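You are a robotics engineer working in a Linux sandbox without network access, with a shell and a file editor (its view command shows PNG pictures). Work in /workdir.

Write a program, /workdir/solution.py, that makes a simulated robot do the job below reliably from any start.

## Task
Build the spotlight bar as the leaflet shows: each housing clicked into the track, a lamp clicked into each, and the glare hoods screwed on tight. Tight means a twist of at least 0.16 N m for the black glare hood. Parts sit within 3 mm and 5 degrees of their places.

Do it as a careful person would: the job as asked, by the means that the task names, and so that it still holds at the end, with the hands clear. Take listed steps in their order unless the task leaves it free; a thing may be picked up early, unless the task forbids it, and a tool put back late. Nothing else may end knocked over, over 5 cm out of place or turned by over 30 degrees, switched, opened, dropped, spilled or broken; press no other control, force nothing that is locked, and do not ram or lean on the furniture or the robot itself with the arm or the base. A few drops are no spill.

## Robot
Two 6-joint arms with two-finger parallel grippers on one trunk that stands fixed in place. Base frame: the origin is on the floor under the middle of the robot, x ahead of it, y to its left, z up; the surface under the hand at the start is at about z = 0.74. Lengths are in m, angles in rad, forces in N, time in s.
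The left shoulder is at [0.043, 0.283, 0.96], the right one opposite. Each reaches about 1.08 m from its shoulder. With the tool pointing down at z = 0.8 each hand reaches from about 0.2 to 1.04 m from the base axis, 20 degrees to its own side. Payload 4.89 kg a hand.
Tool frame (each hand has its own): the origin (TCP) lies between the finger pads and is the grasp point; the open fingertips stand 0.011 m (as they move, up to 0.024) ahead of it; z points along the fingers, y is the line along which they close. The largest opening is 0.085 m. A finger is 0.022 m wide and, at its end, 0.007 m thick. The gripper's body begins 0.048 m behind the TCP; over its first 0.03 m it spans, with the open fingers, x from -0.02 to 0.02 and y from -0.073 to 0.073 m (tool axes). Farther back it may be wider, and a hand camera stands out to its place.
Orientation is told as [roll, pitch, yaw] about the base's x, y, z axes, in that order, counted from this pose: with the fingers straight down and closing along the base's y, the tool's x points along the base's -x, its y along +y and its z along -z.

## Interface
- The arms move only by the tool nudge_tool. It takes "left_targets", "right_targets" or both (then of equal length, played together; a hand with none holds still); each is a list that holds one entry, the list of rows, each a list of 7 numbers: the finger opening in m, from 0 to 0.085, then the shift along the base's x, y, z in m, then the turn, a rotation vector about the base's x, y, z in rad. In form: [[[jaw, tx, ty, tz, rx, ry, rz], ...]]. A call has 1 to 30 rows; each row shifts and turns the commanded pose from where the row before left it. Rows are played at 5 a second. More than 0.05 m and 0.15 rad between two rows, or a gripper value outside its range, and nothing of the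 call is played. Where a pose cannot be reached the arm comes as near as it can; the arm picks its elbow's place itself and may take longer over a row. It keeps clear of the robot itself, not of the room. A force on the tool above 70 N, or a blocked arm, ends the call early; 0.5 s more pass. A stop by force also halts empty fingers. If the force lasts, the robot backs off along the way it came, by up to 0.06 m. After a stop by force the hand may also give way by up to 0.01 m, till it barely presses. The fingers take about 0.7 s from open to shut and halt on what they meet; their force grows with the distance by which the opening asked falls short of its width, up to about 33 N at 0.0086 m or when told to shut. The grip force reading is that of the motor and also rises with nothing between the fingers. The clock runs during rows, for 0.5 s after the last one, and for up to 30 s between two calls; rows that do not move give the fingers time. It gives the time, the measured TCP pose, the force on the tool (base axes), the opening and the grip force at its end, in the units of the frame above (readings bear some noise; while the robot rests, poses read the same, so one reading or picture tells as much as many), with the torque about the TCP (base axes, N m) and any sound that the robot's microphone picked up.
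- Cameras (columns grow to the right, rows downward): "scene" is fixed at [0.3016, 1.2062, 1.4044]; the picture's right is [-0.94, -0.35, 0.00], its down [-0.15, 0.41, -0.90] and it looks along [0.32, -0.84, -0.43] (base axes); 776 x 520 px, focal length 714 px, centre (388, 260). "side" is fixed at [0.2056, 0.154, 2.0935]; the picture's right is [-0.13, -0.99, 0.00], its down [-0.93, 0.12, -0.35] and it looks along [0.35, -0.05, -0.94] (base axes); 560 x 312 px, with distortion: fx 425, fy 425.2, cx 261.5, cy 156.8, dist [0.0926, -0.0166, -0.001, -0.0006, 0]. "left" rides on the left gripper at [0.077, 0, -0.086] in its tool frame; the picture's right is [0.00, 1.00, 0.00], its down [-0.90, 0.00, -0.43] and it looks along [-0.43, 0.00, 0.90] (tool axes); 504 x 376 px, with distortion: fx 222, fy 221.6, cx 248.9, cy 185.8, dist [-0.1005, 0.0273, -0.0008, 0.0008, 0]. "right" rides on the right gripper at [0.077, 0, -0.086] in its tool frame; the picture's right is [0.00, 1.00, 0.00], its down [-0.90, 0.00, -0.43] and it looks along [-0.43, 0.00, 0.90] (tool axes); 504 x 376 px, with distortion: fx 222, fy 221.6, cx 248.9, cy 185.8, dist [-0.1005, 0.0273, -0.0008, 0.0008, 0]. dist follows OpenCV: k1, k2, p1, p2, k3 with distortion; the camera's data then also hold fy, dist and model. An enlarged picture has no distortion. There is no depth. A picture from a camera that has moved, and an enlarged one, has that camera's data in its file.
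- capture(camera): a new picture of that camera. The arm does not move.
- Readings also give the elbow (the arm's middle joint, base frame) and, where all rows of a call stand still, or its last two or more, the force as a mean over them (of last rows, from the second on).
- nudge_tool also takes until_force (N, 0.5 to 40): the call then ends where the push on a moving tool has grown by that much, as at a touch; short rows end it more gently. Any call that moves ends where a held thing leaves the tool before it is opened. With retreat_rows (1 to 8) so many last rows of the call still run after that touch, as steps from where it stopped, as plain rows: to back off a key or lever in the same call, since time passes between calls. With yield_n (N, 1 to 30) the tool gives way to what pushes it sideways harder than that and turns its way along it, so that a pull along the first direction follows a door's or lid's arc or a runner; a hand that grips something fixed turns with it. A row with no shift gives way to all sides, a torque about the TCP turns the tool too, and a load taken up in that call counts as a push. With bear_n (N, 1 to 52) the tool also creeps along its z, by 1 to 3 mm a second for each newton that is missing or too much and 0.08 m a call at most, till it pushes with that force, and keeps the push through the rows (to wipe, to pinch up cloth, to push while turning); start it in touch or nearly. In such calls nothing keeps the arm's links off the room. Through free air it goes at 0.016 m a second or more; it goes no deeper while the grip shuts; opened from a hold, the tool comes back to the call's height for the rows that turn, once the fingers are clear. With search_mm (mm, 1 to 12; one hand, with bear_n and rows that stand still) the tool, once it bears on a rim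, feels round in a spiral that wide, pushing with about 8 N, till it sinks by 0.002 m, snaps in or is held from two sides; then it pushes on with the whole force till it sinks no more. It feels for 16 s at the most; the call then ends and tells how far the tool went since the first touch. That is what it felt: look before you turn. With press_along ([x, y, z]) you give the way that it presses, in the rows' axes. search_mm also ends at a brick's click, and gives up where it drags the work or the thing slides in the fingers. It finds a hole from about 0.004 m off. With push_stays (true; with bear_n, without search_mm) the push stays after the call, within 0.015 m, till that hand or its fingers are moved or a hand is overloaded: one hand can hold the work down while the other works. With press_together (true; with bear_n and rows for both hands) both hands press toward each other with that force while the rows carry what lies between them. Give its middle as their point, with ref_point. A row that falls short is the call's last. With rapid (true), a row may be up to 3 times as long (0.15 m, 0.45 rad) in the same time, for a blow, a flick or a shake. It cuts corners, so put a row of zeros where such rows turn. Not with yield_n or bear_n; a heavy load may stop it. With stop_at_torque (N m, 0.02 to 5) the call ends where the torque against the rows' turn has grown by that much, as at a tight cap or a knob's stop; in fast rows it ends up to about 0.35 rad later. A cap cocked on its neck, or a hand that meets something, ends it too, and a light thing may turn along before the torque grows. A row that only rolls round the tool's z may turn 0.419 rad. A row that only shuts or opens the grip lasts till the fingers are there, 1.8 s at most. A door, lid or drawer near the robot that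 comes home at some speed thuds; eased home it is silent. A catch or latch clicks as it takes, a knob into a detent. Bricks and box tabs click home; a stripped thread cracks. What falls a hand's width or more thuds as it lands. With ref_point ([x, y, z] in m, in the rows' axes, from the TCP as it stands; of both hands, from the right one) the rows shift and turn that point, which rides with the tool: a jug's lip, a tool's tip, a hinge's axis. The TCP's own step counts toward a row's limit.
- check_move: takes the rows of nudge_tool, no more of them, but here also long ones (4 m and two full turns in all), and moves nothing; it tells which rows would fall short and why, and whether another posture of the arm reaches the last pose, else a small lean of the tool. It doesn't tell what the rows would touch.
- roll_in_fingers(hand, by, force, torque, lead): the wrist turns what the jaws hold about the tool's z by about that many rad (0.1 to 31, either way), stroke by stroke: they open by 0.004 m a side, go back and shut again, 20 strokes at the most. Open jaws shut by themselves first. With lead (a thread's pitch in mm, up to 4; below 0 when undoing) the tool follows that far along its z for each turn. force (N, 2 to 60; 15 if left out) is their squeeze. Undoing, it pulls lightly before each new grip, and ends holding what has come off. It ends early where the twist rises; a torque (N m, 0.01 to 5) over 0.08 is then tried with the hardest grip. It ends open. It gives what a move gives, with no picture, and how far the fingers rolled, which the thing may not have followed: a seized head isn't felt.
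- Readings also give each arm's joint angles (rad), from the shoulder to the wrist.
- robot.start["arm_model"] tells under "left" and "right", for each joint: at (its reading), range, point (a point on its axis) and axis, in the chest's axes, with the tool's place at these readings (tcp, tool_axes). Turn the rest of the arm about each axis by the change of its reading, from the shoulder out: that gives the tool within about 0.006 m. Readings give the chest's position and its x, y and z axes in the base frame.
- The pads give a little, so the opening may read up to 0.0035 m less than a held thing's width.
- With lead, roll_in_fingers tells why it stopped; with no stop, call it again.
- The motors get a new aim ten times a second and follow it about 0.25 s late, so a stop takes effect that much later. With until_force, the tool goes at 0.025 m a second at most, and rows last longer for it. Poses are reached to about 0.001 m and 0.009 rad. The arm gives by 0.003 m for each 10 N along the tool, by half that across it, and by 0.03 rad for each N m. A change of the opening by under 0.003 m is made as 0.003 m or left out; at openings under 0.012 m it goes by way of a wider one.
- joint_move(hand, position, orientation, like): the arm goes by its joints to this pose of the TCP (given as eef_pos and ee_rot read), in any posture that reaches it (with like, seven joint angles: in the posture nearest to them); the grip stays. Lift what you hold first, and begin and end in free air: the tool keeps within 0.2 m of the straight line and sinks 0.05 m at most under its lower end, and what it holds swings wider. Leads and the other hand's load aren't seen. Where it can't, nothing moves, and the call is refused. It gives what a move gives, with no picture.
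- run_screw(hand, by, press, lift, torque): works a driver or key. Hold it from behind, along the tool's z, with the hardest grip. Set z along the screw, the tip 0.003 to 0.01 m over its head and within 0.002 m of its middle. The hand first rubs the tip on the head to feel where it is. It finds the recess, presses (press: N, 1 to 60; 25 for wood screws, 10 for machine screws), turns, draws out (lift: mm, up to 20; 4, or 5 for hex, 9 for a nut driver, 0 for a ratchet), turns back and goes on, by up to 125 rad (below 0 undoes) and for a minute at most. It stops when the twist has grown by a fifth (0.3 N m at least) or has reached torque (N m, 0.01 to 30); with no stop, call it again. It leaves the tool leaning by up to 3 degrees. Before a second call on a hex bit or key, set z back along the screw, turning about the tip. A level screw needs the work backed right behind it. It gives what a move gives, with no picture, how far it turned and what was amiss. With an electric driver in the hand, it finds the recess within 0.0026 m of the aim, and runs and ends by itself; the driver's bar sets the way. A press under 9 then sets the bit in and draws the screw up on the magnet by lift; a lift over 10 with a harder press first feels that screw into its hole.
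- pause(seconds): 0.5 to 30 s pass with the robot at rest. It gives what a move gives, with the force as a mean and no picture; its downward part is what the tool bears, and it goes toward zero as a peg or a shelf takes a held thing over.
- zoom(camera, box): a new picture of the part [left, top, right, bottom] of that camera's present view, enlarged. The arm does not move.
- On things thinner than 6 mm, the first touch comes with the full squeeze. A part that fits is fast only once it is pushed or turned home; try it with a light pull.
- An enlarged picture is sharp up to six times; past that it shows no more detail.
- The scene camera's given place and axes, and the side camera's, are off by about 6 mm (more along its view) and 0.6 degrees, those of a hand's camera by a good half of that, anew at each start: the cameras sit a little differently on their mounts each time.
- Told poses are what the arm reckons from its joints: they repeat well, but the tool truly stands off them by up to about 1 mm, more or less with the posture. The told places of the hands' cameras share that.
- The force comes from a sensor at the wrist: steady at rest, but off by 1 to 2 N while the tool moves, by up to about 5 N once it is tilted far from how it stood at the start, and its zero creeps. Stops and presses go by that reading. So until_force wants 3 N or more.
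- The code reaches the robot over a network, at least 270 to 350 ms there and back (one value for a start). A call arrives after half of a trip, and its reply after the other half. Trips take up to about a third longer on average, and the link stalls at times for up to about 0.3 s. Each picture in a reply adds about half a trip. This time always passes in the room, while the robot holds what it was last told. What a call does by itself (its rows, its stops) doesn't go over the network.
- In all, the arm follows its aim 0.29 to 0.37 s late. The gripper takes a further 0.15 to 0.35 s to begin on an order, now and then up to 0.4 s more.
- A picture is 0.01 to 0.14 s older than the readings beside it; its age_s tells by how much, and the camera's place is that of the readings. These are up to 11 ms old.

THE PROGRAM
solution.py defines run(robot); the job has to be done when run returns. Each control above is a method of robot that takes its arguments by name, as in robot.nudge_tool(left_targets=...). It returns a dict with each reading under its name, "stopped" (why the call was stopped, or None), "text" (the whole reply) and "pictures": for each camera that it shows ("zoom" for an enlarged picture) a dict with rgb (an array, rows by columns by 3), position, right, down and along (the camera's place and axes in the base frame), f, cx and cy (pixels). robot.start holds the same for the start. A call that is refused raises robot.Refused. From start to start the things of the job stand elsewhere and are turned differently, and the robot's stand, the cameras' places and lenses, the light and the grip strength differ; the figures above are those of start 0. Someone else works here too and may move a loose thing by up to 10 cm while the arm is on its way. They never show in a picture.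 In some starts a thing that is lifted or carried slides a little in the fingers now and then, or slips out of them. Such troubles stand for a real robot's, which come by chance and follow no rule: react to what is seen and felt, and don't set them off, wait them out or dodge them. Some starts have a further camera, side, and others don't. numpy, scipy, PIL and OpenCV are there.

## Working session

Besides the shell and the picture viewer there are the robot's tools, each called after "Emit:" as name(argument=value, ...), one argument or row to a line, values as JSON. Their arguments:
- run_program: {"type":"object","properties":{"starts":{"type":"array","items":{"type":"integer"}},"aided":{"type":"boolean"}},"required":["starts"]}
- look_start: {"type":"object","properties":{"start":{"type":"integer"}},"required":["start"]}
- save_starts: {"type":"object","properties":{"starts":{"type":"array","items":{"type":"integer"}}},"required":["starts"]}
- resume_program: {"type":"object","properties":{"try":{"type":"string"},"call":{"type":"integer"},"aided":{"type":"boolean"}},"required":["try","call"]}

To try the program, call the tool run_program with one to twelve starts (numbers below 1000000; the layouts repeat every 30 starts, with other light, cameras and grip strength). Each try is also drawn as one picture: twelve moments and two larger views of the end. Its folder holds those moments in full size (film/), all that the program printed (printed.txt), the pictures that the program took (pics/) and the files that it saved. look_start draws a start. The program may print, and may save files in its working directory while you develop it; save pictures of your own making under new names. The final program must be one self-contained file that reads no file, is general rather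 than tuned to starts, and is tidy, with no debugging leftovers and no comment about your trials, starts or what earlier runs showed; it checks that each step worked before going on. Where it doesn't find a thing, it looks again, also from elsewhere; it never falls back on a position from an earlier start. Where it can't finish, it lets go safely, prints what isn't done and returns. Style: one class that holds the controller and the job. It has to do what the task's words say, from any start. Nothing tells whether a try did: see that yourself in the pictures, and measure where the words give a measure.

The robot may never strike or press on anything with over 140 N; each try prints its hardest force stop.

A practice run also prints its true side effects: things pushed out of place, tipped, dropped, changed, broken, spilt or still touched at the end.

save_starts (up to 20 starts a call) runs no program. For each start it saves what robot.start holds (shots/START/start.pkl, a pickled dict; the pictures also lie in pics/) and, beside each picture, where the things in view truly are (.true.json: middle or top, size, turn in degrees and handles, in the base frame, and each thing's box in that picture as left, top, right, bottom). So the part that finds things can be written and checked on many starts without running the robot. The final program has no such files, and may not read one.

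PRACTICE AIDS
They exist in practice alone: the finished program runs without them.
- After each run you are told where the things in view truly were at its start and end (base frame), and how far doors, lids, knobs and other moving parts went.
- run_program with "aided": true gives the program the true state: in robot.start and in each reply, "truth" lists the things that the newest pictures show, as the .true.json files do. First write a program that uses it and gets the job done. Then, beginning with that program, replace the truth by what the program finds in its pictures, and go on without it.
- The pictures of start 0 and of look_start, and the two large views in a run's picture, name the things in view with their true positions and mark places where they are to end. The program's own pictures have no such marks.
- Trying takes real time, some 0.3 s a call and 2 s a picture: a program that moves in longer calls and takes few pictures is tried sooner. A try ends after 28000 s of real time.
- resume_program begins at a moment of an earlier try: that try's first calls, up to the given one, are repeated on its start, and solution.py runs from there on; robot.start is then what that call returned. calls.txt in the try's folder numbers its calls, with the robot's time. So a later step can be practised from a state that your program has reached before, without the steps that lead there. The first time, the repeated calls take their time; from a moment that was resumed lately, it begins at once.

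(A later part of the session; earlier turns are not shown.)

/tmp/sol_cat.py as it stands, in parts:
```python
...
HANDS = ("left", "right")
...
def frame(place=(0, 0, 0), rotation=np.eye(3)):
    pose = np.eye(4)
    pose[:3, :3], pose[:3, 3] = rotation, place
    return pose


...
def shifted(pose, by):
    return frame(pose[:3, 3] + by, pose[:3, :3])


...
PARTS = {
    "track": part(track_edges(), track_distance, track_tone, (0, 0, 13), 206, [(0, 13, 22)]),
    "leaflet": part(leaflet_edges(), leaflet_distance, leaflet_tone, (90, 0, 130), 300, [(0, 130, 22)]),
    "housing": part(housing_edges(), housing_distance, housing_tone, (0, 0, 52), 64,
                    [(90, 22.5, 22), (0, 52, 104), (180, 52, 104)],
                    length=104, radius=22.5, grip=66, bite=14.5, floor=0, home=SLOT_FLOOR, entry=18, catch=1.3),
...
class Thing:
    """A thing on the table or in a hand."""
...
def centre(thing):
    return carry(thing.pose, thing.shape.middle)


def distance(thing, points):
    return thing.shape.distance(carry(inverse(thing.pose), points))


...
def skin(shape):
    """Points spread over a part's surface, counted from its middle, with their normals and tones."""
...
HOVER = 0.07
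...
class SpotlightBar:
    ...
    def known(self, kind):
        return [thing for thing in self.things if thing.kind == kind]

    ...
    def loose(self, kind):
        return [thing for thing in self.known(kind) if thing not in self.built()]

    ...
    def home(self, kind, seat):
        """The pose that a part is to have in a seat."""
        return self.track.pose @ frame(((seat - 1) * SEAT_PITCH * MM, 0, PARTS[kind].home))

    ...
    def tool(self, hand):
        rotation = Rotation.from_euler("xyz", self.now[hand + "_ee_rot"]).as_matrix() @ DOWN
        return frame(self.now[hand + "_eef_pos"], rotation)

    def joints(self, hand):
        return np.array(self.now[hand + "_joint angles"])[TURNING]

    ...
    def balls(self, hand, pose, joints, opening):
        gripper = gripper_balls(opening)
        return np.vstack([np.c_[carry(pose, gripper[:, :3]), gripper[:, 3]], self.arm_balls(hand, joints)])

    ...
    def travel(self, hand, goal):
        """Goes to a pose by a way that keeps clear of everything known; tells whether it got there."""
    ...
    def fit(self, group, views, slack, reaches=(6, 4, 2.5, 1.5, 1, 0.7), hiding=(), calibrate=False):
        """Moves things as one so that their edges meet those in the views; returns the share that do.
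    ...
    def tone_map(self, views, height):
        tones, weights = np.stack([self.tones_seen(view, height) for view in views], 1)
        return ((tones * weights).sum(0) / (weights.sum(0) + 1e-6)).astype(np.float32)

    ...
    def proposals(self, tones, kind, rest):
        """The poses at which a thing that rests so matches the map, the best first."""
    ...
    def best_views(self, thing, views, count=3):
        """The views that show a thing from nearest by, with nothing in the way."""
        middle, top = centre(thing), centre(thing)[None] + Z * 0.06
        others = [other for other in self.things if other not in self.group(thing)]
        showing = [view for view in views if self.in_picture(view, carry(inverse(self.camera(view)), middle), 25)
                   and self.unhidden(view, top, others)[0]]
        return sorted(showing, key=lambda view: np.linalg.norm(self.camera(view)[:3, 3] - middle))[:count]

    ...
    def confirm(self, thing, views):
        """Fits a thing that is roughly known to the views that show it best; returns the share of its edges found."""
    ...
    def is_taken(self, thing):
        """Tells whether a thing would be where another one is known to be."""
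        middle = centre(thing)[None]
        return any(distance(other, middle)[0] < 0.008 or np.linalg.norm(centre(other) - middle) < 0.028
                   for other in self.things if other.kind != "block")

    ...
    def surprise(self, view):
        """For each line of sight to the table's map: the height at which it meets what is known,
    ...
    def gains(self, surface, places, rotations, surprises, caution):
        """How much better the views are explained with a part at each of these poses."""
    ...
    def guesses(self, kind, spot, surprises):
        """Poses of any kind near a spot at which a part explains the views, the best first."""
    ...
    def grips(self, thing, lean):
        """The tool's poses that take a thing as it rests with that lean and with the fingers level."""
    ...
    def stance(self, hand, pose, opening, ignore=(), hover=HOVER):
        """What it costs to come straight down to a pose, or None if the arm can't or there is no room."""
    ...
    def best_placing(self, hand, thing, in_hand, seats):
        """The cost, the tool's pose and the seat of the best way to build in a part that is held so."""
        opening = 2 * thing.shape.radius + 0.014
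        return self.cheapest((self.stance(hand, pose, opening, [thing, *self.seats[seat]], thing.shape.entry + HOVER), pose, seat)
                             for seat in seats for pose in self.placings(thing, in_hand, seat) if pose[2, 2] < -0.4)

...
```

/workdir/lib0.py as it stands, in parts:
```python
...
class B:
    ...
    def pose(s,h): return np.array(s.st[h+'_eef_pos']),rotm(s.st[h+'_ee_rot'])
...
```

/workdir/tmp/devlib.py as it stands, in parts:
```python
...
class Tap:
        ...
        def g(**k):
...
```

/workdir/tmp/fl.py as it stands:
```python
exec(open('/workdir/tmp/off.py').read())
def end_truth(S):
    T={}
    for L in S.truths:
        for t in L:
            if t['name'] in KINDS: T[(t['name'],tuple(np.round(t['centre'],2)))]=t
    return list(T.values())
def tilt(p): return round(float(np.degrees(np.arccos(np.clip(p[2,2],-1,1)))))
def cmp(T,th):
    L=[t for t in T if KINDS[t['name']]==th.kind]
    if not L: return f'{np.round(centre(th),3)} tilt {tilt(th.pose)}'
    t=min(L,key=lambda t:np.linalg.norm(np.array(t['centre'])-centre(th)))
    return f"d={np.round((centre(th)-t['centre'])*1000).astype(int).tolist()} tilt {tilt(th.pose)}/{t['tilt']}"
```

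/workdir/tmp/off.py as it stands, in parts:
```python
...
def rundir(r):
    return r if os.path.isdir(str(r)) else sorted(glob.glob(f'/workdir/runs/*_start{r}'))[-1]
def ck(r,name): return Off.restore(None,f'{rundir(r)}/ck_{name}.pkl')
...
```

```bash
cd /workdir && grep -n "" runs/021_start184/log.txt | sed -n '10,24p;40,80p' | cut -c1-420 | sed 's/trac.*leaf/../' ; cat > tmp/o13.py <<'EOF'
exec(open("/workdir/tmp/fl.py").read())
for r,n in ((151,'s112'),(160,'s173'),(160,'s203')):
    S=ck(r,n); V=S.views; seat=1 if r==151 else int(np.argmin([np.linalg.norm(S.home('housing',i)[:2,3]-[0.879,0.022]) for i in range(3)]))
    th=Thing('housing',shifted(S.home('housing',seat),Z*0.0013)); near=S.best_views(Thing('housing',frame((*th.pose[:2,3],S.table))),V,5); su=[S.surprise(v) for v in near]
    print(r,n,len(near),'gain at truth',S.gains(skin(th.shape),centre(th)[None],th.pose[None,:3,:3],su,1))
    print([round(S.fit([Thing('housing',th.pose)],[v],(0.004,0.005,0.05,0.05),(4,2,1),S.things),2) for v in near],S.fit([Thing('housing',th.pose)],S.best_views(th,V,4),(0.004,0.005,0.15,0.15),(8,5,3,2,1.5,1),S.things))
    for k in range(3):
      G=S.guesses('housing',S.last_seen['housing'],su); print([(np.round((centre(Thing('housing',g))-centre(th))*1000).astype(int).tolist(),tilt(g)) for g in G[:5]])
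for r,n in ((160,'s173'),(160,'s203'),(173,'s125'),(173,'s153')):
    S=ck(r,n); V=S.views; rest,h=PARTS['leaflet'].rests[0]
    P=S.proposals(S.tone_map(V,h),'leaflet',rest)[:8]; out=[]
    for p in P:
        th=Thing('leaflet',p); out.append((p[:2,3].round(2).tolist(),len(S.best_views(th,V)),round(float(S.confirm(th,V)),2),S.is_taken(th)))
    print(r,n,out)
EOF
python3 tmp/o13.py
```

```text
10:[49] bar [ 0.5 -1.1 -0.2] 0.0013 share 0.99
11:[50] bar [ 0.  -0.3  0.2] -0.0004 share 0.99
12:DROP housing 51 [ 0.682 -0.224  0.771]
13:[54] RECOVER
14:Looking again, since the housing has slipped out of the fingers.
15:[73] fallen housing [ 0.6835 -0.2239  0.8018] tilt 0 True False
16:[73] stock False table 0.7401 trac[0.679, -0.099, 0.754] hous[0.805, -0.01, 0.764] hous[0.497, 0.0, 0.763] hood[0.799, -0.159, 0.761] hood[0.526, -0.207, 0.762] hood[0.789, -0.255, 0.762] lamp[0.799, -0.434, 0.783] lamp[0.865, -0.449, 0.783] lamp[0.732, -0.419, 0.783] bloc[0.794, -0.439, 0.757] hous[0.684, -0.224, 0.802]
17:[103] sits housing True 0.78
18:[103] stock True table 0.7401 ..[0.956, -0.076, 0.87]
19:[103] PUSH IN 2
20:[105] bar [0.1 0.1 0.3] 0.0 share 0.9
21:[108] press True 1 [-6.6 -0.5 26. ]
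22:[109] PICK housing right 0.79 [0.5107 0.0144 0.7696] 0.063
23:[111] confirm housing 0.94 [0.4984 0.0005 0.7635]
24:[111] confirm housing 0.94 [0.4984 0.0005 0.7635]
40:[183] bar [-0.  -0.9 -0.4] -0.0015 share 0.93
41:[184] bar [ 0.1 -0.3  0. ] 0.0 share 1.0
42:[186] left 1.2 [-2.6  0.3  4.8]
43:[187] press True 1 [-3.9  2.4 26.9]
44:[189] PICK lamp right 0.0 [ 0.799  -0.4339  0.8178] 0.053
45:[192] confirm lamp 0.94 [ 0.7987 -0.4341  0.7834]
46:[192] confirm lamp 0.94 [ 0.7986 -0.4341  0.7836]
47:[192] confirm lamp 0.86 [ 0.8647 -0.4491  0.7831]
48:[192] confirm lamp 0.95 [ 0.7327 -0.4193  0.7835]
49:[192] confirm hood 0.9 [ 0.7896 -0.2518  0.7603]
50:[198] load lamp [-0.5  0.1 -0.2] [-0.005  0.001 -0.002] [0.98]
51:[199] bar [-1.2  0.5  0.5] 0.0061 share 0.84
52:[200] bar [ 0.3 -0.4  0.5] 0.0006 share 0.95
53:[202] left 0.2 [0.2 0.  1. ]
54:[203] press True 1 [-6.4 -1.3 28.4]
55:[205] PICK lamp right 0.0 [ 0.7326 -0.4192  0.8181] 0.053
56:[207] confirm lamp 0.94 [ 0.7325 -0.4191  0.7837]
57:[207] confirm lamp 0.94 [ 0.7325 -0.4191  0.7838]
58:[207] confirm hood 0.92 [ 0.7906 -0.2521  0.7604]
59:[213] load lamp [-0.4  0.3 -0.2] [-0.     0.002 -0.001] [0.99]
60:[214] bar [-0.4  1.4 -0.4] -0.0007 share 0.89
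61:[215] bar [ 0.2 -0.3  0.3] -0.0015 share 0.88
62:[217] left 0.3 [-0.8 -0.5  3.6]
63:[218] press True 1 [-6.4 -3.4 27.2]
64:[220] PICK lamp right 0.0 [ 0.8647 -0.4491  0.8177] 0.053
65:[222] confirm lamp 0.94 [ 0.8654 -0.4498  0.7834]
66:[222] confirm lamp 0.94 [ 0.8653 -0.4498  0.7836]
67:DROP lamp 227 [ 0.695 -0.128  0.922]
68:[230] RECOVER
69:Looking again, since the lamp has slipped out of the fingers.
70:[248] fallen hood [ 0.8485 -0.3132  0.7621] tilt 2 False False
71:[248] stock False table 0.7401 trac[0.68, -0.1, 0.754] hood[0.8, -0.159, 0.76] hood[0.526, -0.207, 0.761] bloc[0.794, -0.439, 0.757] hous[0.684, -0.225, 0.802] hous[0.68, -0.1, 0.801] hous[0.675, 0.025, 0.801] lamp[0.685, -0.225, 0.846] lamp[0.675, 0.025, 0.845] hood[0.848, -0.313, 0.762] lamp[0.781, -0.285, 0.754]
72:[278] stock True table 0.7401 ..[0.957, -0.077, 0.87]
73:[278] PICK lamp right 0.95 [ 0.7765 -0.2586  0.7767] 0.053
74:[280] confirm lamp 0.67 [ 0.7813 -0.2855  0.7541]
75:[280] confirm lamp 0.67 [ 0.7813 -0.2855  0.7542]
76:[280] confirm hood 0.83 [ 0.8492 -0.3126  0.7629]
77:DROP lamp 285 [ 0.752 -0.267  0.931]
78:[288] RECOVER
79:Looking again, since the lamp has slipped out of the fingers.
80:[306] stock False table 0.7401 trac[0.68, -0.1, 0.754] hood[0.8, -0.156, 0.76] hood[0.526, -0.207, 0.76] bloc[0.794, -0.439, 0.757] hous[0.685, -0.225, 0.802] hous[0.68, -0.1, 0.801] hous[0.675, 0.025, 0.801] lamp[0.685, -0.225, 0.846] lamp[0.675, 0.025, 0.845] hood[0.848, -0.312, 0.763] lamp[0.8, -0.201, 0.764]
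151 s112 5 gain at truth [0.4166]
[np.float64(0.61), np.float64(0.93), np.float64(0.79), np.float64(0.58), np.float64(0.86)] 0.6348547717842323
[([-2, -1, 9], 2), ([1, -3, 0], 4), ([2, -1, 0], 4), ([6, 2, -1], 2), ([3, 3, -4], 5)]
[([2, -1, 3], 1), ([-3, 2, 39], 170)]
[([3, -1, 3], 3), ([4, 0, 3], 3)]
160 s173 4 gain at truth [0.2127]
[np.float64(0.92), np.float64(0.8), np.float64(0.8), np.float64(0.58)] 0.6794354838709677
[([2, -2, -1], 3)]
[([1, 0, -1], 4), ([3, 0, -6], 3)]
[([-1, 1, 2], 2), ([2, -1, -1], 3)]
160 s203 5 gain at truth [0.1116]
[np.float64(0.94), np.float64(0.78), np.float64(0.86), np.float64(0.81), np.float64(0.63)] 0.8022727272727272
[([1, 1, 0], 3)]
[]
[]
160 s173 [([0.95, -0.18], 0, 0.0, False), ([0.81, -0.09], 3, 0.62, False), ([0.32, 0.63], 1, 0.12, False), ([0.31, 0.52], 1, 0.13, False), ([0.37, -0.61], 1, 0.14, False), ([0.32, 0.44], 1, 0.15, False), ([0.37, -0.56], 1, 0.11, False), ([0.31, -0.5], 1, 0.1, False)]
160 s203 [([0.95, -0.18], 0, 0.0, False), ([0.81, -0.09], 3, 0.62, False), ([0.21, -0.59], 1, 0.27, False), ([0.22, -0.42], 2, 0.12, False), ([0.21, -0.5], 1, 0.5, False), ([0.21, -0.47], 2, 0.16, False), ([0.21, 0.08], 1, 0.11, False), ([0.21, -0.09], 1, 0.17, False)]
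173 s125 [([0.95, 0.07], 0, 0.0, False), ([0.72, 0.08], 3, 0.58, False), ([0.22, 0.58], 1, 0.06, False), ([0.22, 0.42], 2, 0.15, False), ([0.22, 0.08], 1, 0.25, False), ([0.22, 0.28], 2, 0.11, False), ([0.21, 0.19], 1, 0.2, False), ([0.21, -0.08], 1, 0.04, False)]
173 s153 [([0.95, 0.07], 0, 0.0, False), ([0.72, 0.08], 3, 0.55, False), ([0.59, -0.63], 1, 0.03, False), ([0.59, -0.51], 3, 0.04, False), ([0.31, 0.62], 1, 0.16, False), ([0.31, 0.64], 1, 0.16, False), ([0.31, -0.51], 1, 0.07, False), ([0.31, 0.54], 1, 0.18, False)]
```

```bash
cd /workdir && ls runs/021_start184/ck_*_r.pkl runs/021_start173/ck_*_r.pkl; cat > tmp/o14.py <<'EOF'
exec(open("/workdir/tmp/fl.py").read())
S=ck(184,sorted(int(f.split('_')[-2]) for f in glob.glob(rundir(184)+'/ck_*_r.pkl'))[-1].__str__()+'_r')
th=S.loose('lamp')[0]; print(th.pose, [(t.kind,centre(t).round(3)) for t in S.things], S.known('leaflet')[0].pose)
for lean in (0,0.35,0.6):
  for h in HANDS:
    print(lean,h,[None if (c:=S.stance(h,p,0.0438,[th])) is None else round(c,1) for p in S.grips(th,lean)])
  print([[ (t.kind[:4],round(g*1000)) for t in S.things if t is not th and (g:=(distance(t,(b:=S.balls('right',p,S.joints('right'),0.0438)[:-16])[:,:3])-b[:,3]).min())<0.003] for p in S.grips(th,lean)])
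S=ck(173,'251_r'); h='right'; th=S.held[h]; c,pose,seat=S.best_placing(h,th,th.in_hand,[0,2]); print(c,seat,pose)
goal=shifted(pose,Z*(th.shape.entry+HOVER)); print(S.joints(h),S.solve(h,goal),S.room(h,S.tool(h),S.joints(h)),S.room(h,goal,S.solve(h,goal)))
o=S.room; so=S.solve
def room(*a):
    r=o(*a)
    if r<0.023: print('  room',round(r,3),a[1][:3,3])
    return r
def solve(hh,g,near=None,spare=0.1):
    r=so(hh,g,near,spare)
    if r is None: print('  ik',g[:3,3],near)
    return r
S.room=room; S.solve=solve; S.follow=lambda *a:True; print(S.travel(h,goal))
EOF
python3 tmp/o14.py 2>&1 | cut -c1-600 | head -70
```

```text
runs/021_start173/ck_136_r.pkl
runs/021_start173/ck_198_r.pkl
runs/021_start173/ck_251_r.pkl
runs/021_start173/ck_305_r.pkl
runs/021_start173/ck_369_r.pkl
runs/021_start173/ck_418_r.pkl
runs/021_start173/ck_466_r.pkl
runs/021_start173/ck_514_r.pkl
runs/021_start173/ck_562_r.pkl
runs/021_start173/ck_610_r.pkl
runs/021_start173/ck_78_r.pkl
runs/021_start184/ck_119_r.pkl
runs/021_start184/ck_230_r.pkl
runs/021_start184/ck_288_r.pkl
runs/021_start184/ck_336_r.pkl
runs/021_start184/ck_384_r.pkl
runs/021_start184/ck_432_r.pkl
runs/021_start184/ck_480_r.pkl
runs/021_start184/ck_54_r.pkl
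[[-1.      0.0097  0.0007  0.8007]
 [ 0.0097  1.     -0.0004 -0.2012]
 [-0.0007 -0.0004 -1.      0.7861]
 [ 0.      0.      0.      1.    ]] [('track', array([ 0.68 , -0.099,  0.753])), ('hood', array([ 0.8  , -0.154,  0.758])), ('hood', array([ 0.524, -0.206,  0.759])), ('block', array([ 0.794, -0.439,  0.757])), ('housing', array([ 0.685, -0.224,  0.801])), ('housing', array([ 0.68 , -0.099,  0.8  ])), ('housing', array([0.675, 0.026, 0.8  ])), ('lamp', array([ 0.685, -0.224,  0.845])), ('lamp', array([0.675, 0.026, 0.844])), ('hood', array([ 0.849, -0.314,  0.761])), ('lamp', array([ 0.801, -0.201,  0.763])), ('leaflet', array([ 0.957, -0.076,  0.87 ]))] [[ 1.     -0.0047 -0.      0.8667]
 [ 0.0047  1.     -0.     -0.0768]
 [ 0.      0.      1.      0.7401]
 [ 0.      0.      0.      1.    ]]
0 left []
0 right []
[]
0.35 left []
0.35 right []
[]
0.6 left []
0.6 right []
[]
0.04098252219075671 0 [[-0.8054 -0.1571  0.5715  0.7665]
 [-0.1296  0.9876  0.0889  0.2004]
 [-0.5784 -0.0025 -0.8158  0.8188]
 [ 0.      0.      0.      1.    ]]
[0.215 1.34  0.38  1.532 0.649 1.342] [0.6486 1.0153 0.9018 2.4752 1.8487 0.4099] 0.010693102629439497 0.052799938776766094
  ik [0.8425 0.0853 0.9598] None
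  ik [0.8425 0.0853 0.8998] None
  ik [0.8425 0.0853 1.0398] None
  ik [0.8173 0.069  1.0398] None
  room 0.011 [0.8425 0.0853 0.8362]
  room 0.009 [0.8362 0.0812 0.8671]
  room 0.011 [0.8425 0.0853 0.8362]
  room 0.009 [0.8362 0.0812 0.8671]
  room 0.011 [0.8425 0.0853 0.8362]
  room 0.009 [0.8362 0.0812 0.8671]
  room 0.011 [0.8425 0.0853 0.8362]
  room 0.009 [0.8362 0.0812 0.8671]
  room 0.011 [0.8425 0.0853 0.8362]
  room 0.009 [0.8362 0.0812 0.8671]
  room 0.011 [0.8425 0.0853 0.8362]
  room 0.003 [0.8341 0.0799 0.8574]
  room 0.011 [0.8425 0.0853 0.8362]
  room 0.003 [0.8341 0.0799 0.8574]
  room 0.011 [0.8425 0.0853 0.8362]
  room 0.003 [0.8341 0.0799 0.8574]
  room 0.011 [0.8425 0.0853 0.8362]
  room 0.003 [0.8341 0.0799 0.8574]
  room 0.011 [0.8425 0.0853 0.8362]
  room 0.003 [0.8341 0.0799 0.8574]
  room 0.011 [0.8425 0.0853 0.8362]
  room 0.007 [0.8353 0.0806 0.8653]
  room 0.011 [0.8425 0.0853 0.8362]
  room 0.007 [0.8353 0.0806 0.8653]
  room 0.011 [0.8425 0.0853 0.8362]
  room 0.007 [0.8353 0.0806 0.8653]
  room 0.011 [0.8425 0.0853 0.8362]
  room 0.007 [0.8353 0.0806 0.8653]
  room 0.011 [0.8425 0.0853 0.8362]
  room 0.007 [0.8353 0.0806 0.8653]
False
```

```bash
cd /workdir && cat mk.sh && wc -l src/*.py && ls runs | tail -20 && ls tmp | head -100
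```

```text
#!/bin/sh
# mk.sh [tail-files]: build solution.py from src (plus the development harness and tails)
cd /workdir
if [ -n "$1" ]; then cat src/*.py tmp/devlib.py "$@" > solution.py; else cat src/*.py > solution.py; fi
python3 -m py_compile solution.py
  135 src/a_head.py
  233 src/b_parts.py
  303 src/c_motion.py
  160 src/d_vision.py
  271 src/e_find.py
  123 src/f_plan.py
  407 src/g_job.py
 1632 total
019_start100
019_start104
019_start107
019_start110
019_start114
019_start116
019_start91
019_start94
020_start122
020_start125
020_start129
020_start132
020_start136
020_start138
020_start139
020_start147
021_start151
021_start160
021_start173
021_start184
Ms.pkl
a.png
a.txt
b.png
ck_fall122.pkl
ck_fall125.pkl
ck_fall129.pkl
ck_fall132.pkl
ck_fall136.pkl
ck_fall138.pkl
ck_fall139.pkl
ck_fall147.pkl
counter
d2.py
d3.py
d4.py
dbg1.py
dbg2.py
dbg3.py
dev1.py
devlib.py
dims.py
drop.py
e1.py
exp1.py
exp2.py
exp3.py
exphead.py
fl.py
flat122.pkl
flat125.pkl
flat129.pkl
flat132.pkl
flat136.pkl
flat138.pkl
flat139.pkl
flat147.pkl
layouts.py
load.py
m.jpg
m.png
m0.txt
m1.txt
m2.png
mock.py
mont.py
mv.py
o1.py
o10.py
o11.py
o12.py
o13.py
o14.py
o2.py
o3.py
o4.py
o5.py
o6.py
o7.py
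o8.py
o9.py
off.py
ov.py
ov.txt
rect.py
sab.py
sub.py
t1.py
t2.py
t3.py
t4.py
t5.py
t6.py
tail_survey.py
```

```bash
cd /workdir && cat src/a_head.py src/b_parts.py
```

```text
"""Builds the spotlight bar: three housings into the track, a lamp into each, three hoods on top."""
import contextlib
import functools
import itertools
from types import SimpleNamespace

import cv2
import numpy as np
from scipy import ndimage, optimize
from scipy.spatial.transform import Rotation

MM = 0.001
HANDS = ("left", "right")
X, Y, Z = np.eye(3)
DOWN = np.diag([-1.0, 1.0, -1.0])


def unit(v):
    v = np.asarray(v, float)
    return v / np.maximum(np.linalg.norm(v, axis=-1, keepdims=True), 1e-12)


def turn(vector):
    return cv2.Rodrigues(np.array(vector, float))[0]


def turn_vector(rotation):
    return Rotation.from_matrix(rotation).as_rotvec()


def frame(place=(0, 0, 0), rotation=np.eye(3)):
    pose = np.eye(4)
    pose[:3, :3], pose[:3, 3] = rotation, place
    return pose


def inverse(pose):
    return frame(-pose[:3, :3].T @ pose[:3, 3], pose[:3, :3].T)


def carry(pose, points):
    return np.asarray(points) @ pose[:3, :3].T + pose[:3, 3]


def shifted(pose, by):
    return frame(pose[:3, 3] + by, pose[:3, :3])


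def straightened(pose):
    """The pose without the rounding errors that its axes have gathered."""
    return frame(pose[:3, 3], Rotation.from_matrix(pose[:3, :3]).as_matrix())


def spun(pose, angle):
    return pose @ frame(rotation=turn(Z * angle))


def angle_between(a, b):
    return np.arccos(np.clip((np.sum(a[:3, :3] * b[:3, :3]) - 1) / 2, -1, 1))


def wrap(angle):
    return (angle + np.pi) % (2 * np.pi) - np.pi


def to_box(points, low, high):
    """Signed distance from points to a box whose corners are given in mm."""
    low, high = np.multiply(low, MM), np.multiply(high, MM)
    q = np.abs(points - (low + high) / 2) - (high - low) / 2
    return np.linalg.norm(np.maximum(q, 0), axis=-1) + np.minimum(q.max(-1), 0)


def to_drum(points, radius, low, high):
    """Signed distance from points to a cylinder round z whose measures are given in mm."""
    out = np.hypot(points[..., 0], points[..., 1]) - radius * MM
    up = np.abs(points[..., 2] - (low + high) / 2 * MM) - (high - low) / 2 * MM
    return np.hypot(np.maximum(out, 0), np.maximum(up, 0)) + np.minimum(np.maximum(out, up), 0)


# An edge sample is a row of: point, tangent, the normals of its two faces, rounding radius, how
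# it shows, tone (+1 where the part is the brighter side, -1 the darker, 0 either) and colour.
OUTLINE, FACE = range(2)
RED, GREEN, BLUE, COOL = range(4)
CHANNELS = np.float32([[1, 0, 0, -0.9], [0, 1, 0, 0], [0, 0, 1, 1.5]])


def edge_rows(points, tangents, first, second, radius, *traits):
    count = len(points)
    columns = [np.broadcast_to(v, (count, 3)) for v in (points * MM, tangents, first, second)]
    return np.hstack(columns + [np.tile([radius * MM, *traits], (count, 1))])


def straight_edge(a, b, count, first, second, *traits, radius=0.0):
    a, b = np.array(a, float), np.array(b, float)
    points = a + np.outer((np.arange(count) + 1.0) / (count + 1), b - a)
    return edge_rows(points, unit(b - a), first, second, radius, *traits)


def round_edge(radius, z, count, first, second, *traits, middle=(0, 0)):
    """A circle round z; the normals of its faces are given as (outward, upward)."""
    angle = np.arange(count) * 2 * np.pi / count
    out = np.outer(np.cos(angle), X) + np.outer(np.sin(angle), Y)
    normals = [unit(out * n[0] + Z * n[1]) for n in (first, second)]
    return edge_rows(out * radius + [*middle, z], np.cross(Z, out), *normals, 0.0, *traits)


def barrel_edges(low, high, count, *traits):
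    """The sides of a cylinder or cone round z whose ends are given as (radius, z)."""
    edges, half = [], np.pi / 48
    slope = (low[0] - high[0]) / (high[1] - low[1])
    for angle in np.arange(48) * 2 * half:
        first, out, second = (turn(Z * (angle + aside)) @ X for aside in (-half, 0, half))
        edges.append(straight_edge(out * low[0] + Z * low[1], out * high[0] + Z * high[1], count,
                                   unit(first + Z * slope), unit(second + Z * slope), OUTLINE, *traits))
    return edges


def flat_edges(middle, half, counts, *traits):
    """The border of a level rectangle."""
    edges = []
    for (out, along, count), side in itertools.product(((Y, X, counts[0]), (X, Y, counts[1])), (-1, 1)):
        centre = middle + side * out * [*half, 0]
        reach = along * [*half, 0]
        edges.append(straight_edge(centre - reach, centre + reach, count, Z, side * out, FACE, *traits))
    return edges


def box_edges(middle, half, counts, rounding, *traits):
    edges, half = [], np.array(half, float)
    for i, s, t in itertools.product(range(3), (-1, 1), (-1, 1)):
        along, first, second = np.roll(np.eye(3), -i, axis=0) * [[1], [s], [t]]
        centre = middle + (first + second) * (half - rounding)
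        edges.append(straight_edge(centre - along * half, centre + along * half, counts[i], first, second,
                                   OUTLINE, *traits, radius=rounding))
    return edges


# The parts, in mm. Each has its origin in the middle of its underside and its z upward as built.
SEAT_PITCH = 125
HOLE_PITCH = 68
SLOT_FLOOR = 8
RAIL_TOP = 26


def track_edges():
    edges = box_edges(np.array([0, 0, 2.0]), (200, 40, 2), (50, 10, 0), 0.3, 1, BLUE)
    for x in (-SEAT_PITCH, 0, SEAT_PITCH):
        edges += flat_edges(np.array([x, 0, RAIL_TOP]), (35.5, 10.35), (16, 6), -1, GREEN)
        for y in (-5.5, 5.5):
            edges += flat_edges(np.array([x, y, SLOT_FLOOR + 0.2]), (35.5, 1.65), (8, 0), 1, RED)
    for middle in itertools.product((-186, 186), (-28, 28)):
        edges.append(round_edge(2.2, 4, 8, (0, 1), (1, 0), FACE, -1, GREEN, middle=middle))
    return edges


def track_distance(points):
    pitch = SEAT_PITCH * MM
    in_seat = points - X * pitch * np.clip(np.round(points[..., :1] / pitch), -1, 1)
    rail = np.maximum(to_box(points, (-190, -14.5, 0), (190, 14.5, RAIL_TOP)),
                      -to_box(in_seat, (-35.5, -10.4, SLOT_FLOOR), (35.5, 10.4, 99)))
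    return np.minimum(rail, to_box(points, (-200, -40, 0), (200, 40, 4)))


def foot_edges():
    return box_edges(np.array([0, 0, 15.0]), (34.95, 10, 15), (20, 8, 10), 1.3, -1, GREEN)


def housing_edges():
    return (foot_edges() + barrel_edges((22.57, 48), (22.57, 90), 16, 1, BLUE)
            + [round_edge(22.55, 47.5, 40, (1, 0), (1, -1), OUTLINE, 1, BLUE),
               round_edge(18.7, 43.9, 40, (1, -1), (0, -1), OUTLINE, 1, BLUE),
               round_edge(18.55, 104, 40, (1, 1), (0, 1), OUTLINE, 1, BLUE),
               round_edge(16.25, 104, 48, (0, 1), (1, 0), FACE, -1, GREEN)])


def housing_distance(points):
    return np.minimum.reduce([to_box(points, (-35, -10, 0), (35, 10, 30)), to_drum(points, 6, 30, 44),
                              to_drum(points, 22.5, 47.5, 92), to_drum(points, 19, 44, 103.5)])


def lamp_edges():
    return (barrel_edges((8, 1), (8, 12), 4, 1, COOL) + barrel_edges((8, 12), (17.2, 32), 8, 1, COOL)
            + [round_edge(17.45, 45.5, 48, (0, 1), (1, 0), FACE, 1, COOL),
               round_edge(17.3, 32, 32, (1, -0.9), (1, 0.5), FACE, 1, COOL),
               round_edge(8, 0.5, 24, (1, 0), (0, -1), OUTLINE, 1, COOL),
               round_edge(4.85, 36, 16, (0, 1), (1, 0), FACE, -1, BLUE)])


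def held_lamp_edges():
    return [round_edge(17.45, 45.5, 48, (0, 1), (1, 0), FACE, 0, BLUE),
            round_edge(14.4, 46.5, 32, (0, 1), (1, 0), FACE, 0, BLUE),
            round_edge(4.85, 36, 24, (0, 1), (1, 0), FACE, 0, RED),
            round_edge(17.45, 32, 48, (1, 0), (0, -1), OUTLINE, 0, BLUE),
            round_edge(8, 1, 48, (1, 0), (0, -1), OUTLINE, 1, BLUE)]


def lamp_distance(points):
    radius = np.interp(points[..., 2] / MM, (12, 32), (8, 17.3))
    return np.maximum(to_drum(points, radius, 0, 46), -to_drum(points, 14.4, 35, 60))


def hood_edges():
    return (barrel_edges((24, 26), (24, 44), 8, -1, GREEN) + barrel_edges((24.5, 6), (24.5, 20), 6, -1, GREEN)
            + [round_edge(24, 44, 56, (1, 0), (0, 1), OUTLINE, -1, GREEN),
               round_edge(24, 0, 56, (1, 0), (0, -1), OUTLINE, -1, GREEN)])


def held_hood_edges():
    return barrel_edges((24.5, 3), (24.5, 16), 6, -1, GREEN) + hood_edges()[-2:] + [
        round_edge(20.9, 45, 56, (0, 1), (-1, 0), OUTLINE, 0, GREEN)]


def hood_distance(points):
    return to_drum(points, 24, 0, 44.5)


LEAN = frame((0, 0, 5 * MM), turn(Y * np.pi / 6))


def leaflet_edges():
    foot, top = carry(LEAN, [(0, 0, 0), (0, 0, 0.3)]) / MM
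    face, _, up = LEAN[:3, :3].T * [[-1], [1], [1]]
    half = 210 * Y
    return ([straight_edge(foot - half, foot + half, 30, face, -up, FACE, 1, BLUE),
             straight_edge(top - half, top + half, 30, face, up, FACE, 1, GREEN)]
            + [straight_edge(foot + s * half, top + s * half, 30, face, s * Y, FACE, 1, BLUE) for s in (-1, 1)])


def leaflet_distance(points):
    return to_box(carry(inverse(LEAN), points), (0, -210, 0), (130, 210, 300))


def block_distance(points):
    return to_box(points, (-100, -30, 0), (100, 30, 34))


def block_edges():
    return flat_edges(np.array([0, 0, 34.0]), (100, 30), (30, 10), -1, RED)


def track_tone(points):
    return np.select([points[..., 2] > 0.02, np.abs(points[..., 1]) < 0.011], [1, -1], 0.3)


def housing_tone(points):
    in_mouth = (points[..., 2] > 0.1) & (np.hypot(points[..., 0], points[..., 1]) < 0.016)
    return np.select([in_mouth, points[..., 2] < 0.032, points[..., 2] < 0.044], [-1, -1, 0], 1)


def lamp_tone(points):
    return np.select([points[..., 2] < 0.032, points[..., 2] > 0.045, np.hypot(points[..., 0], points[..., 1]) < 0.016],
                     [1, 0.8, 0.4], 0.3)


def leaflet_tone(points):
    return np.where(points[..., 0] < 0.025, 1, np.nan)


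def part(edges, distance, tone, middle, span, rests, **measures):
    """A ball of radius `span` round `middle` holds the part. Each of its `rests` is a way to stand or lie:
    its tilt in degrees, the height of its middle and the height at which its outline shows."""
    poses = [frame(Z * height * MM, turn(X * np.radians(tilt))) @ frame(-np.multiply(middle, MM))
             for tilt, height, _ in rests]
    return SimpleNamespace(edges=np.vstack(edges), distance=distance, middle=np.multiply(middle, MM), span=span * MM,
                           tone=tone if callable(tone) else lambda points: np.full(points.shape[:-1], tone),
                           rests=[(pose, rest[2] * MM) for pose, rest in zip(poses, rests)],
                           **{name: value * MM for name, value in measures.items()})


# The fingers take a part by its `radius`, `bite` behind their tips at the height `grip` and keep above `floor`.
# `home` is its height over the table once it is built in. It meets its seat `entry` above that and slides in
# freely as far as `catch` above it.
PARTS = {
    "track": part(track_edges(), track_distance, track_tone, (0, 0, 13), 206, [(0, 13, 22)]),
    "leaflet": part(leaflet_edges(), leaflet_distance, leaflet_tone, (90, 0, 130), 300, [(0, 130, 22)]),
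    "housing": part(housing_edges(), housing_distance, housing_tone, (0, 0, 52), 64,
                    [(90, 22.5, 22), (0, 52, 104), (180, 52, 104)],
                    length=104, radius=22.5, grip=66, bite=14.5, floor=0, home=SLOT_FLOOR, entry=18, catch=1.3),
    "lamp": part(lamp_edges(), lamp_distance, lamp_tone, (0, 0, 23), 30,
                 [(0, 42, 65), (74, 14, 22), (180, 23.5, 22), (0, 23, 46)],
                 length=46.5, radius=17.4, grip=42.5, bite=8, floor=34.5, home=81, entry=31, catch=1.3),
    "hood": part(hood_edges(), hood_distance, -1.0, (0, 0, 22.5), 34, [(0, 22.5, 22), (90, 24.5, 22)],
                 length=45, radius=24.4, grip=30, bite=13, floor=12, home=100.5, entry=27, catch=4.4),
    "block": part(block_edges(), block_distance, -0.2, (0, 0, 17), 106, [(0, 17, 22)]),
}
STEPS = ("housing", "lamp", "hood")

# The parts with the edges that show clearly between the fingers.
HELD_SHAPES = {kind: SimpleNamespace(**{**vars(PARTS[kind]), "edges": np.vstack(edges)})
               for kind, edges in zip(STEPS, (foot_edges(), held_lamp_edges(), held_hood_edges()))}

# The hood's thread: its length as an angle, its lead per rad, the twist (N m) to which it is tightened,
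# and the number of ribs round it.
THREAD = 18.5
LEAD = 1.5 * MM / (2 * np.pi)
TIGHT = 0.235
RIBS = 36


class Thing:
    """A thing on the table or in a hand."""

    def __init__(self, kind, pose):
        self.kind, self.shape, self.pose, self.in_hand = kind, PARTS[kind], pose, None
        self.troubles, self.turned = 0, 0.0


def centre(thing):
    return carry(thing.pose, thing.shape.middle)


def distance(thing, points):
    return thing.shape.distance(carry(inverse(thing.pose), points))


def tipped(thing, vector):
    """A thing's pose once it is turned about its middle by a vector in its own frame."""
    return thing.pose @ frame(thing.shape.middle, turn(vector)) @ frame(-thing.shape.middle)


def skin(shape):
    """Points spread over a part's surface, counted from its middle, with their normals and tones."""
    span = np.linspace(-shape.span, shape.span, 13)
    points = shape.middle + np.reshape(np.meshgrid(span, span, span), (3, -1)).T @ turn((0.3, 0.5, 0.2))
    points = points[np.abs(shape.distance(points)) < shape.span / 12]
    normals = unit(np.transpose([shape.distance(points + step) - shape.distance(points - step) for step in np.eye(3) * MM]))
    points -= normals * shape.distance(points)[:, None]
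    return points - shape.middle, normals, shape.tone(points)


# The map of the table on which things are sought.
CELL = 0.003
FOUND = 0.7
LIKELY = 0.6
SPOTS = np.array(sorted(itertools.product(np.arange(-4, 5) * 0.09, repeat=2), key=np.linalg.norm))
SURVEY = (((0.5, 0.4), (0.5, 0.13), (0.78, 0.13), (0.78, 0.4)),
          ((0.42, 0.5), (0.42, 0.25), (0.5, 0.0), (0.66, 0.05), (0.66, 0.27), (0.8, 0.27), (0.66, 0.52)))
MAP = np.stack(np.meshgrid(np.arange(0.27, 1.14, CELL), np.arange(-0.63, 0.69, CELL), indexing="ij"), -1)

# The gripper, in the tool's frame.
WIDE = 0.085
CAMERA_PLACE = np.array([0.077, 0.0, -0.086])
CAMERA_AXIS = unit([-0.43, 0.0, 0.903])


def fingertip(opening):
    """How far the fingertips stand ahead of the TCP at this opening."""
    return np.sqrt(0.057 ** 2 - (opening / 2 - 0.006) ** 2) - 0.0327


def gripper_distance(points, opening):
    points = np.stack([points[..., 0], np.abs(points[..., 1]), points[..., 2]], -1)
    half, tip = opening / 2 / MM, fingertip(opening) / MM
    return np.minimum.reduce([to_box(points, (-12, half - 1, tip - 42), (12, half + 15, tip + 1)),
                              to_box(points, (-21, half - 4, tip - 56), (21, half + 35, tip - 35)),
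                              to_box(points, (-22, half - 18, -100), (22, 80, tip - 50)),
                              to_box(points, (-24, -45, -200), (24, 45, -45))])


def gripper_balls(opening):
    """Balls (x, y, z, radius) that cover the gripper and its camera."""
    half, tip = opening / 2 / MM, fingertip(opening) / MM
    finger = [(x, half + y, tip + z, r) for x in (-1, 0, 1) for x, y, z, r in (
        (7.5 * x, 3.5, -3.5, 3.5), (5 * x, 7, -11, 6.5), (5 * x, 7, -20, 6.5), (5 * x, 7, -30, 6.5),
        (11 * x, 7, -46, 10), (8 * x, 23, -47, 10))]
    finger += [(0, (half + 80) / 2, tip - 68, 15), (0, 58, -86, 15), (0, 22, -68, 24)]
    body = [(0, 0, -70, 24), (0, 0, -115, 41), (-42, 0, -100, 24), (55, 0, -115, 12), (84, 0, -98, 22)]
    return np.array(finger + [(x, -y, z, r) for x, y, z, r in finger] + body) * MM
```

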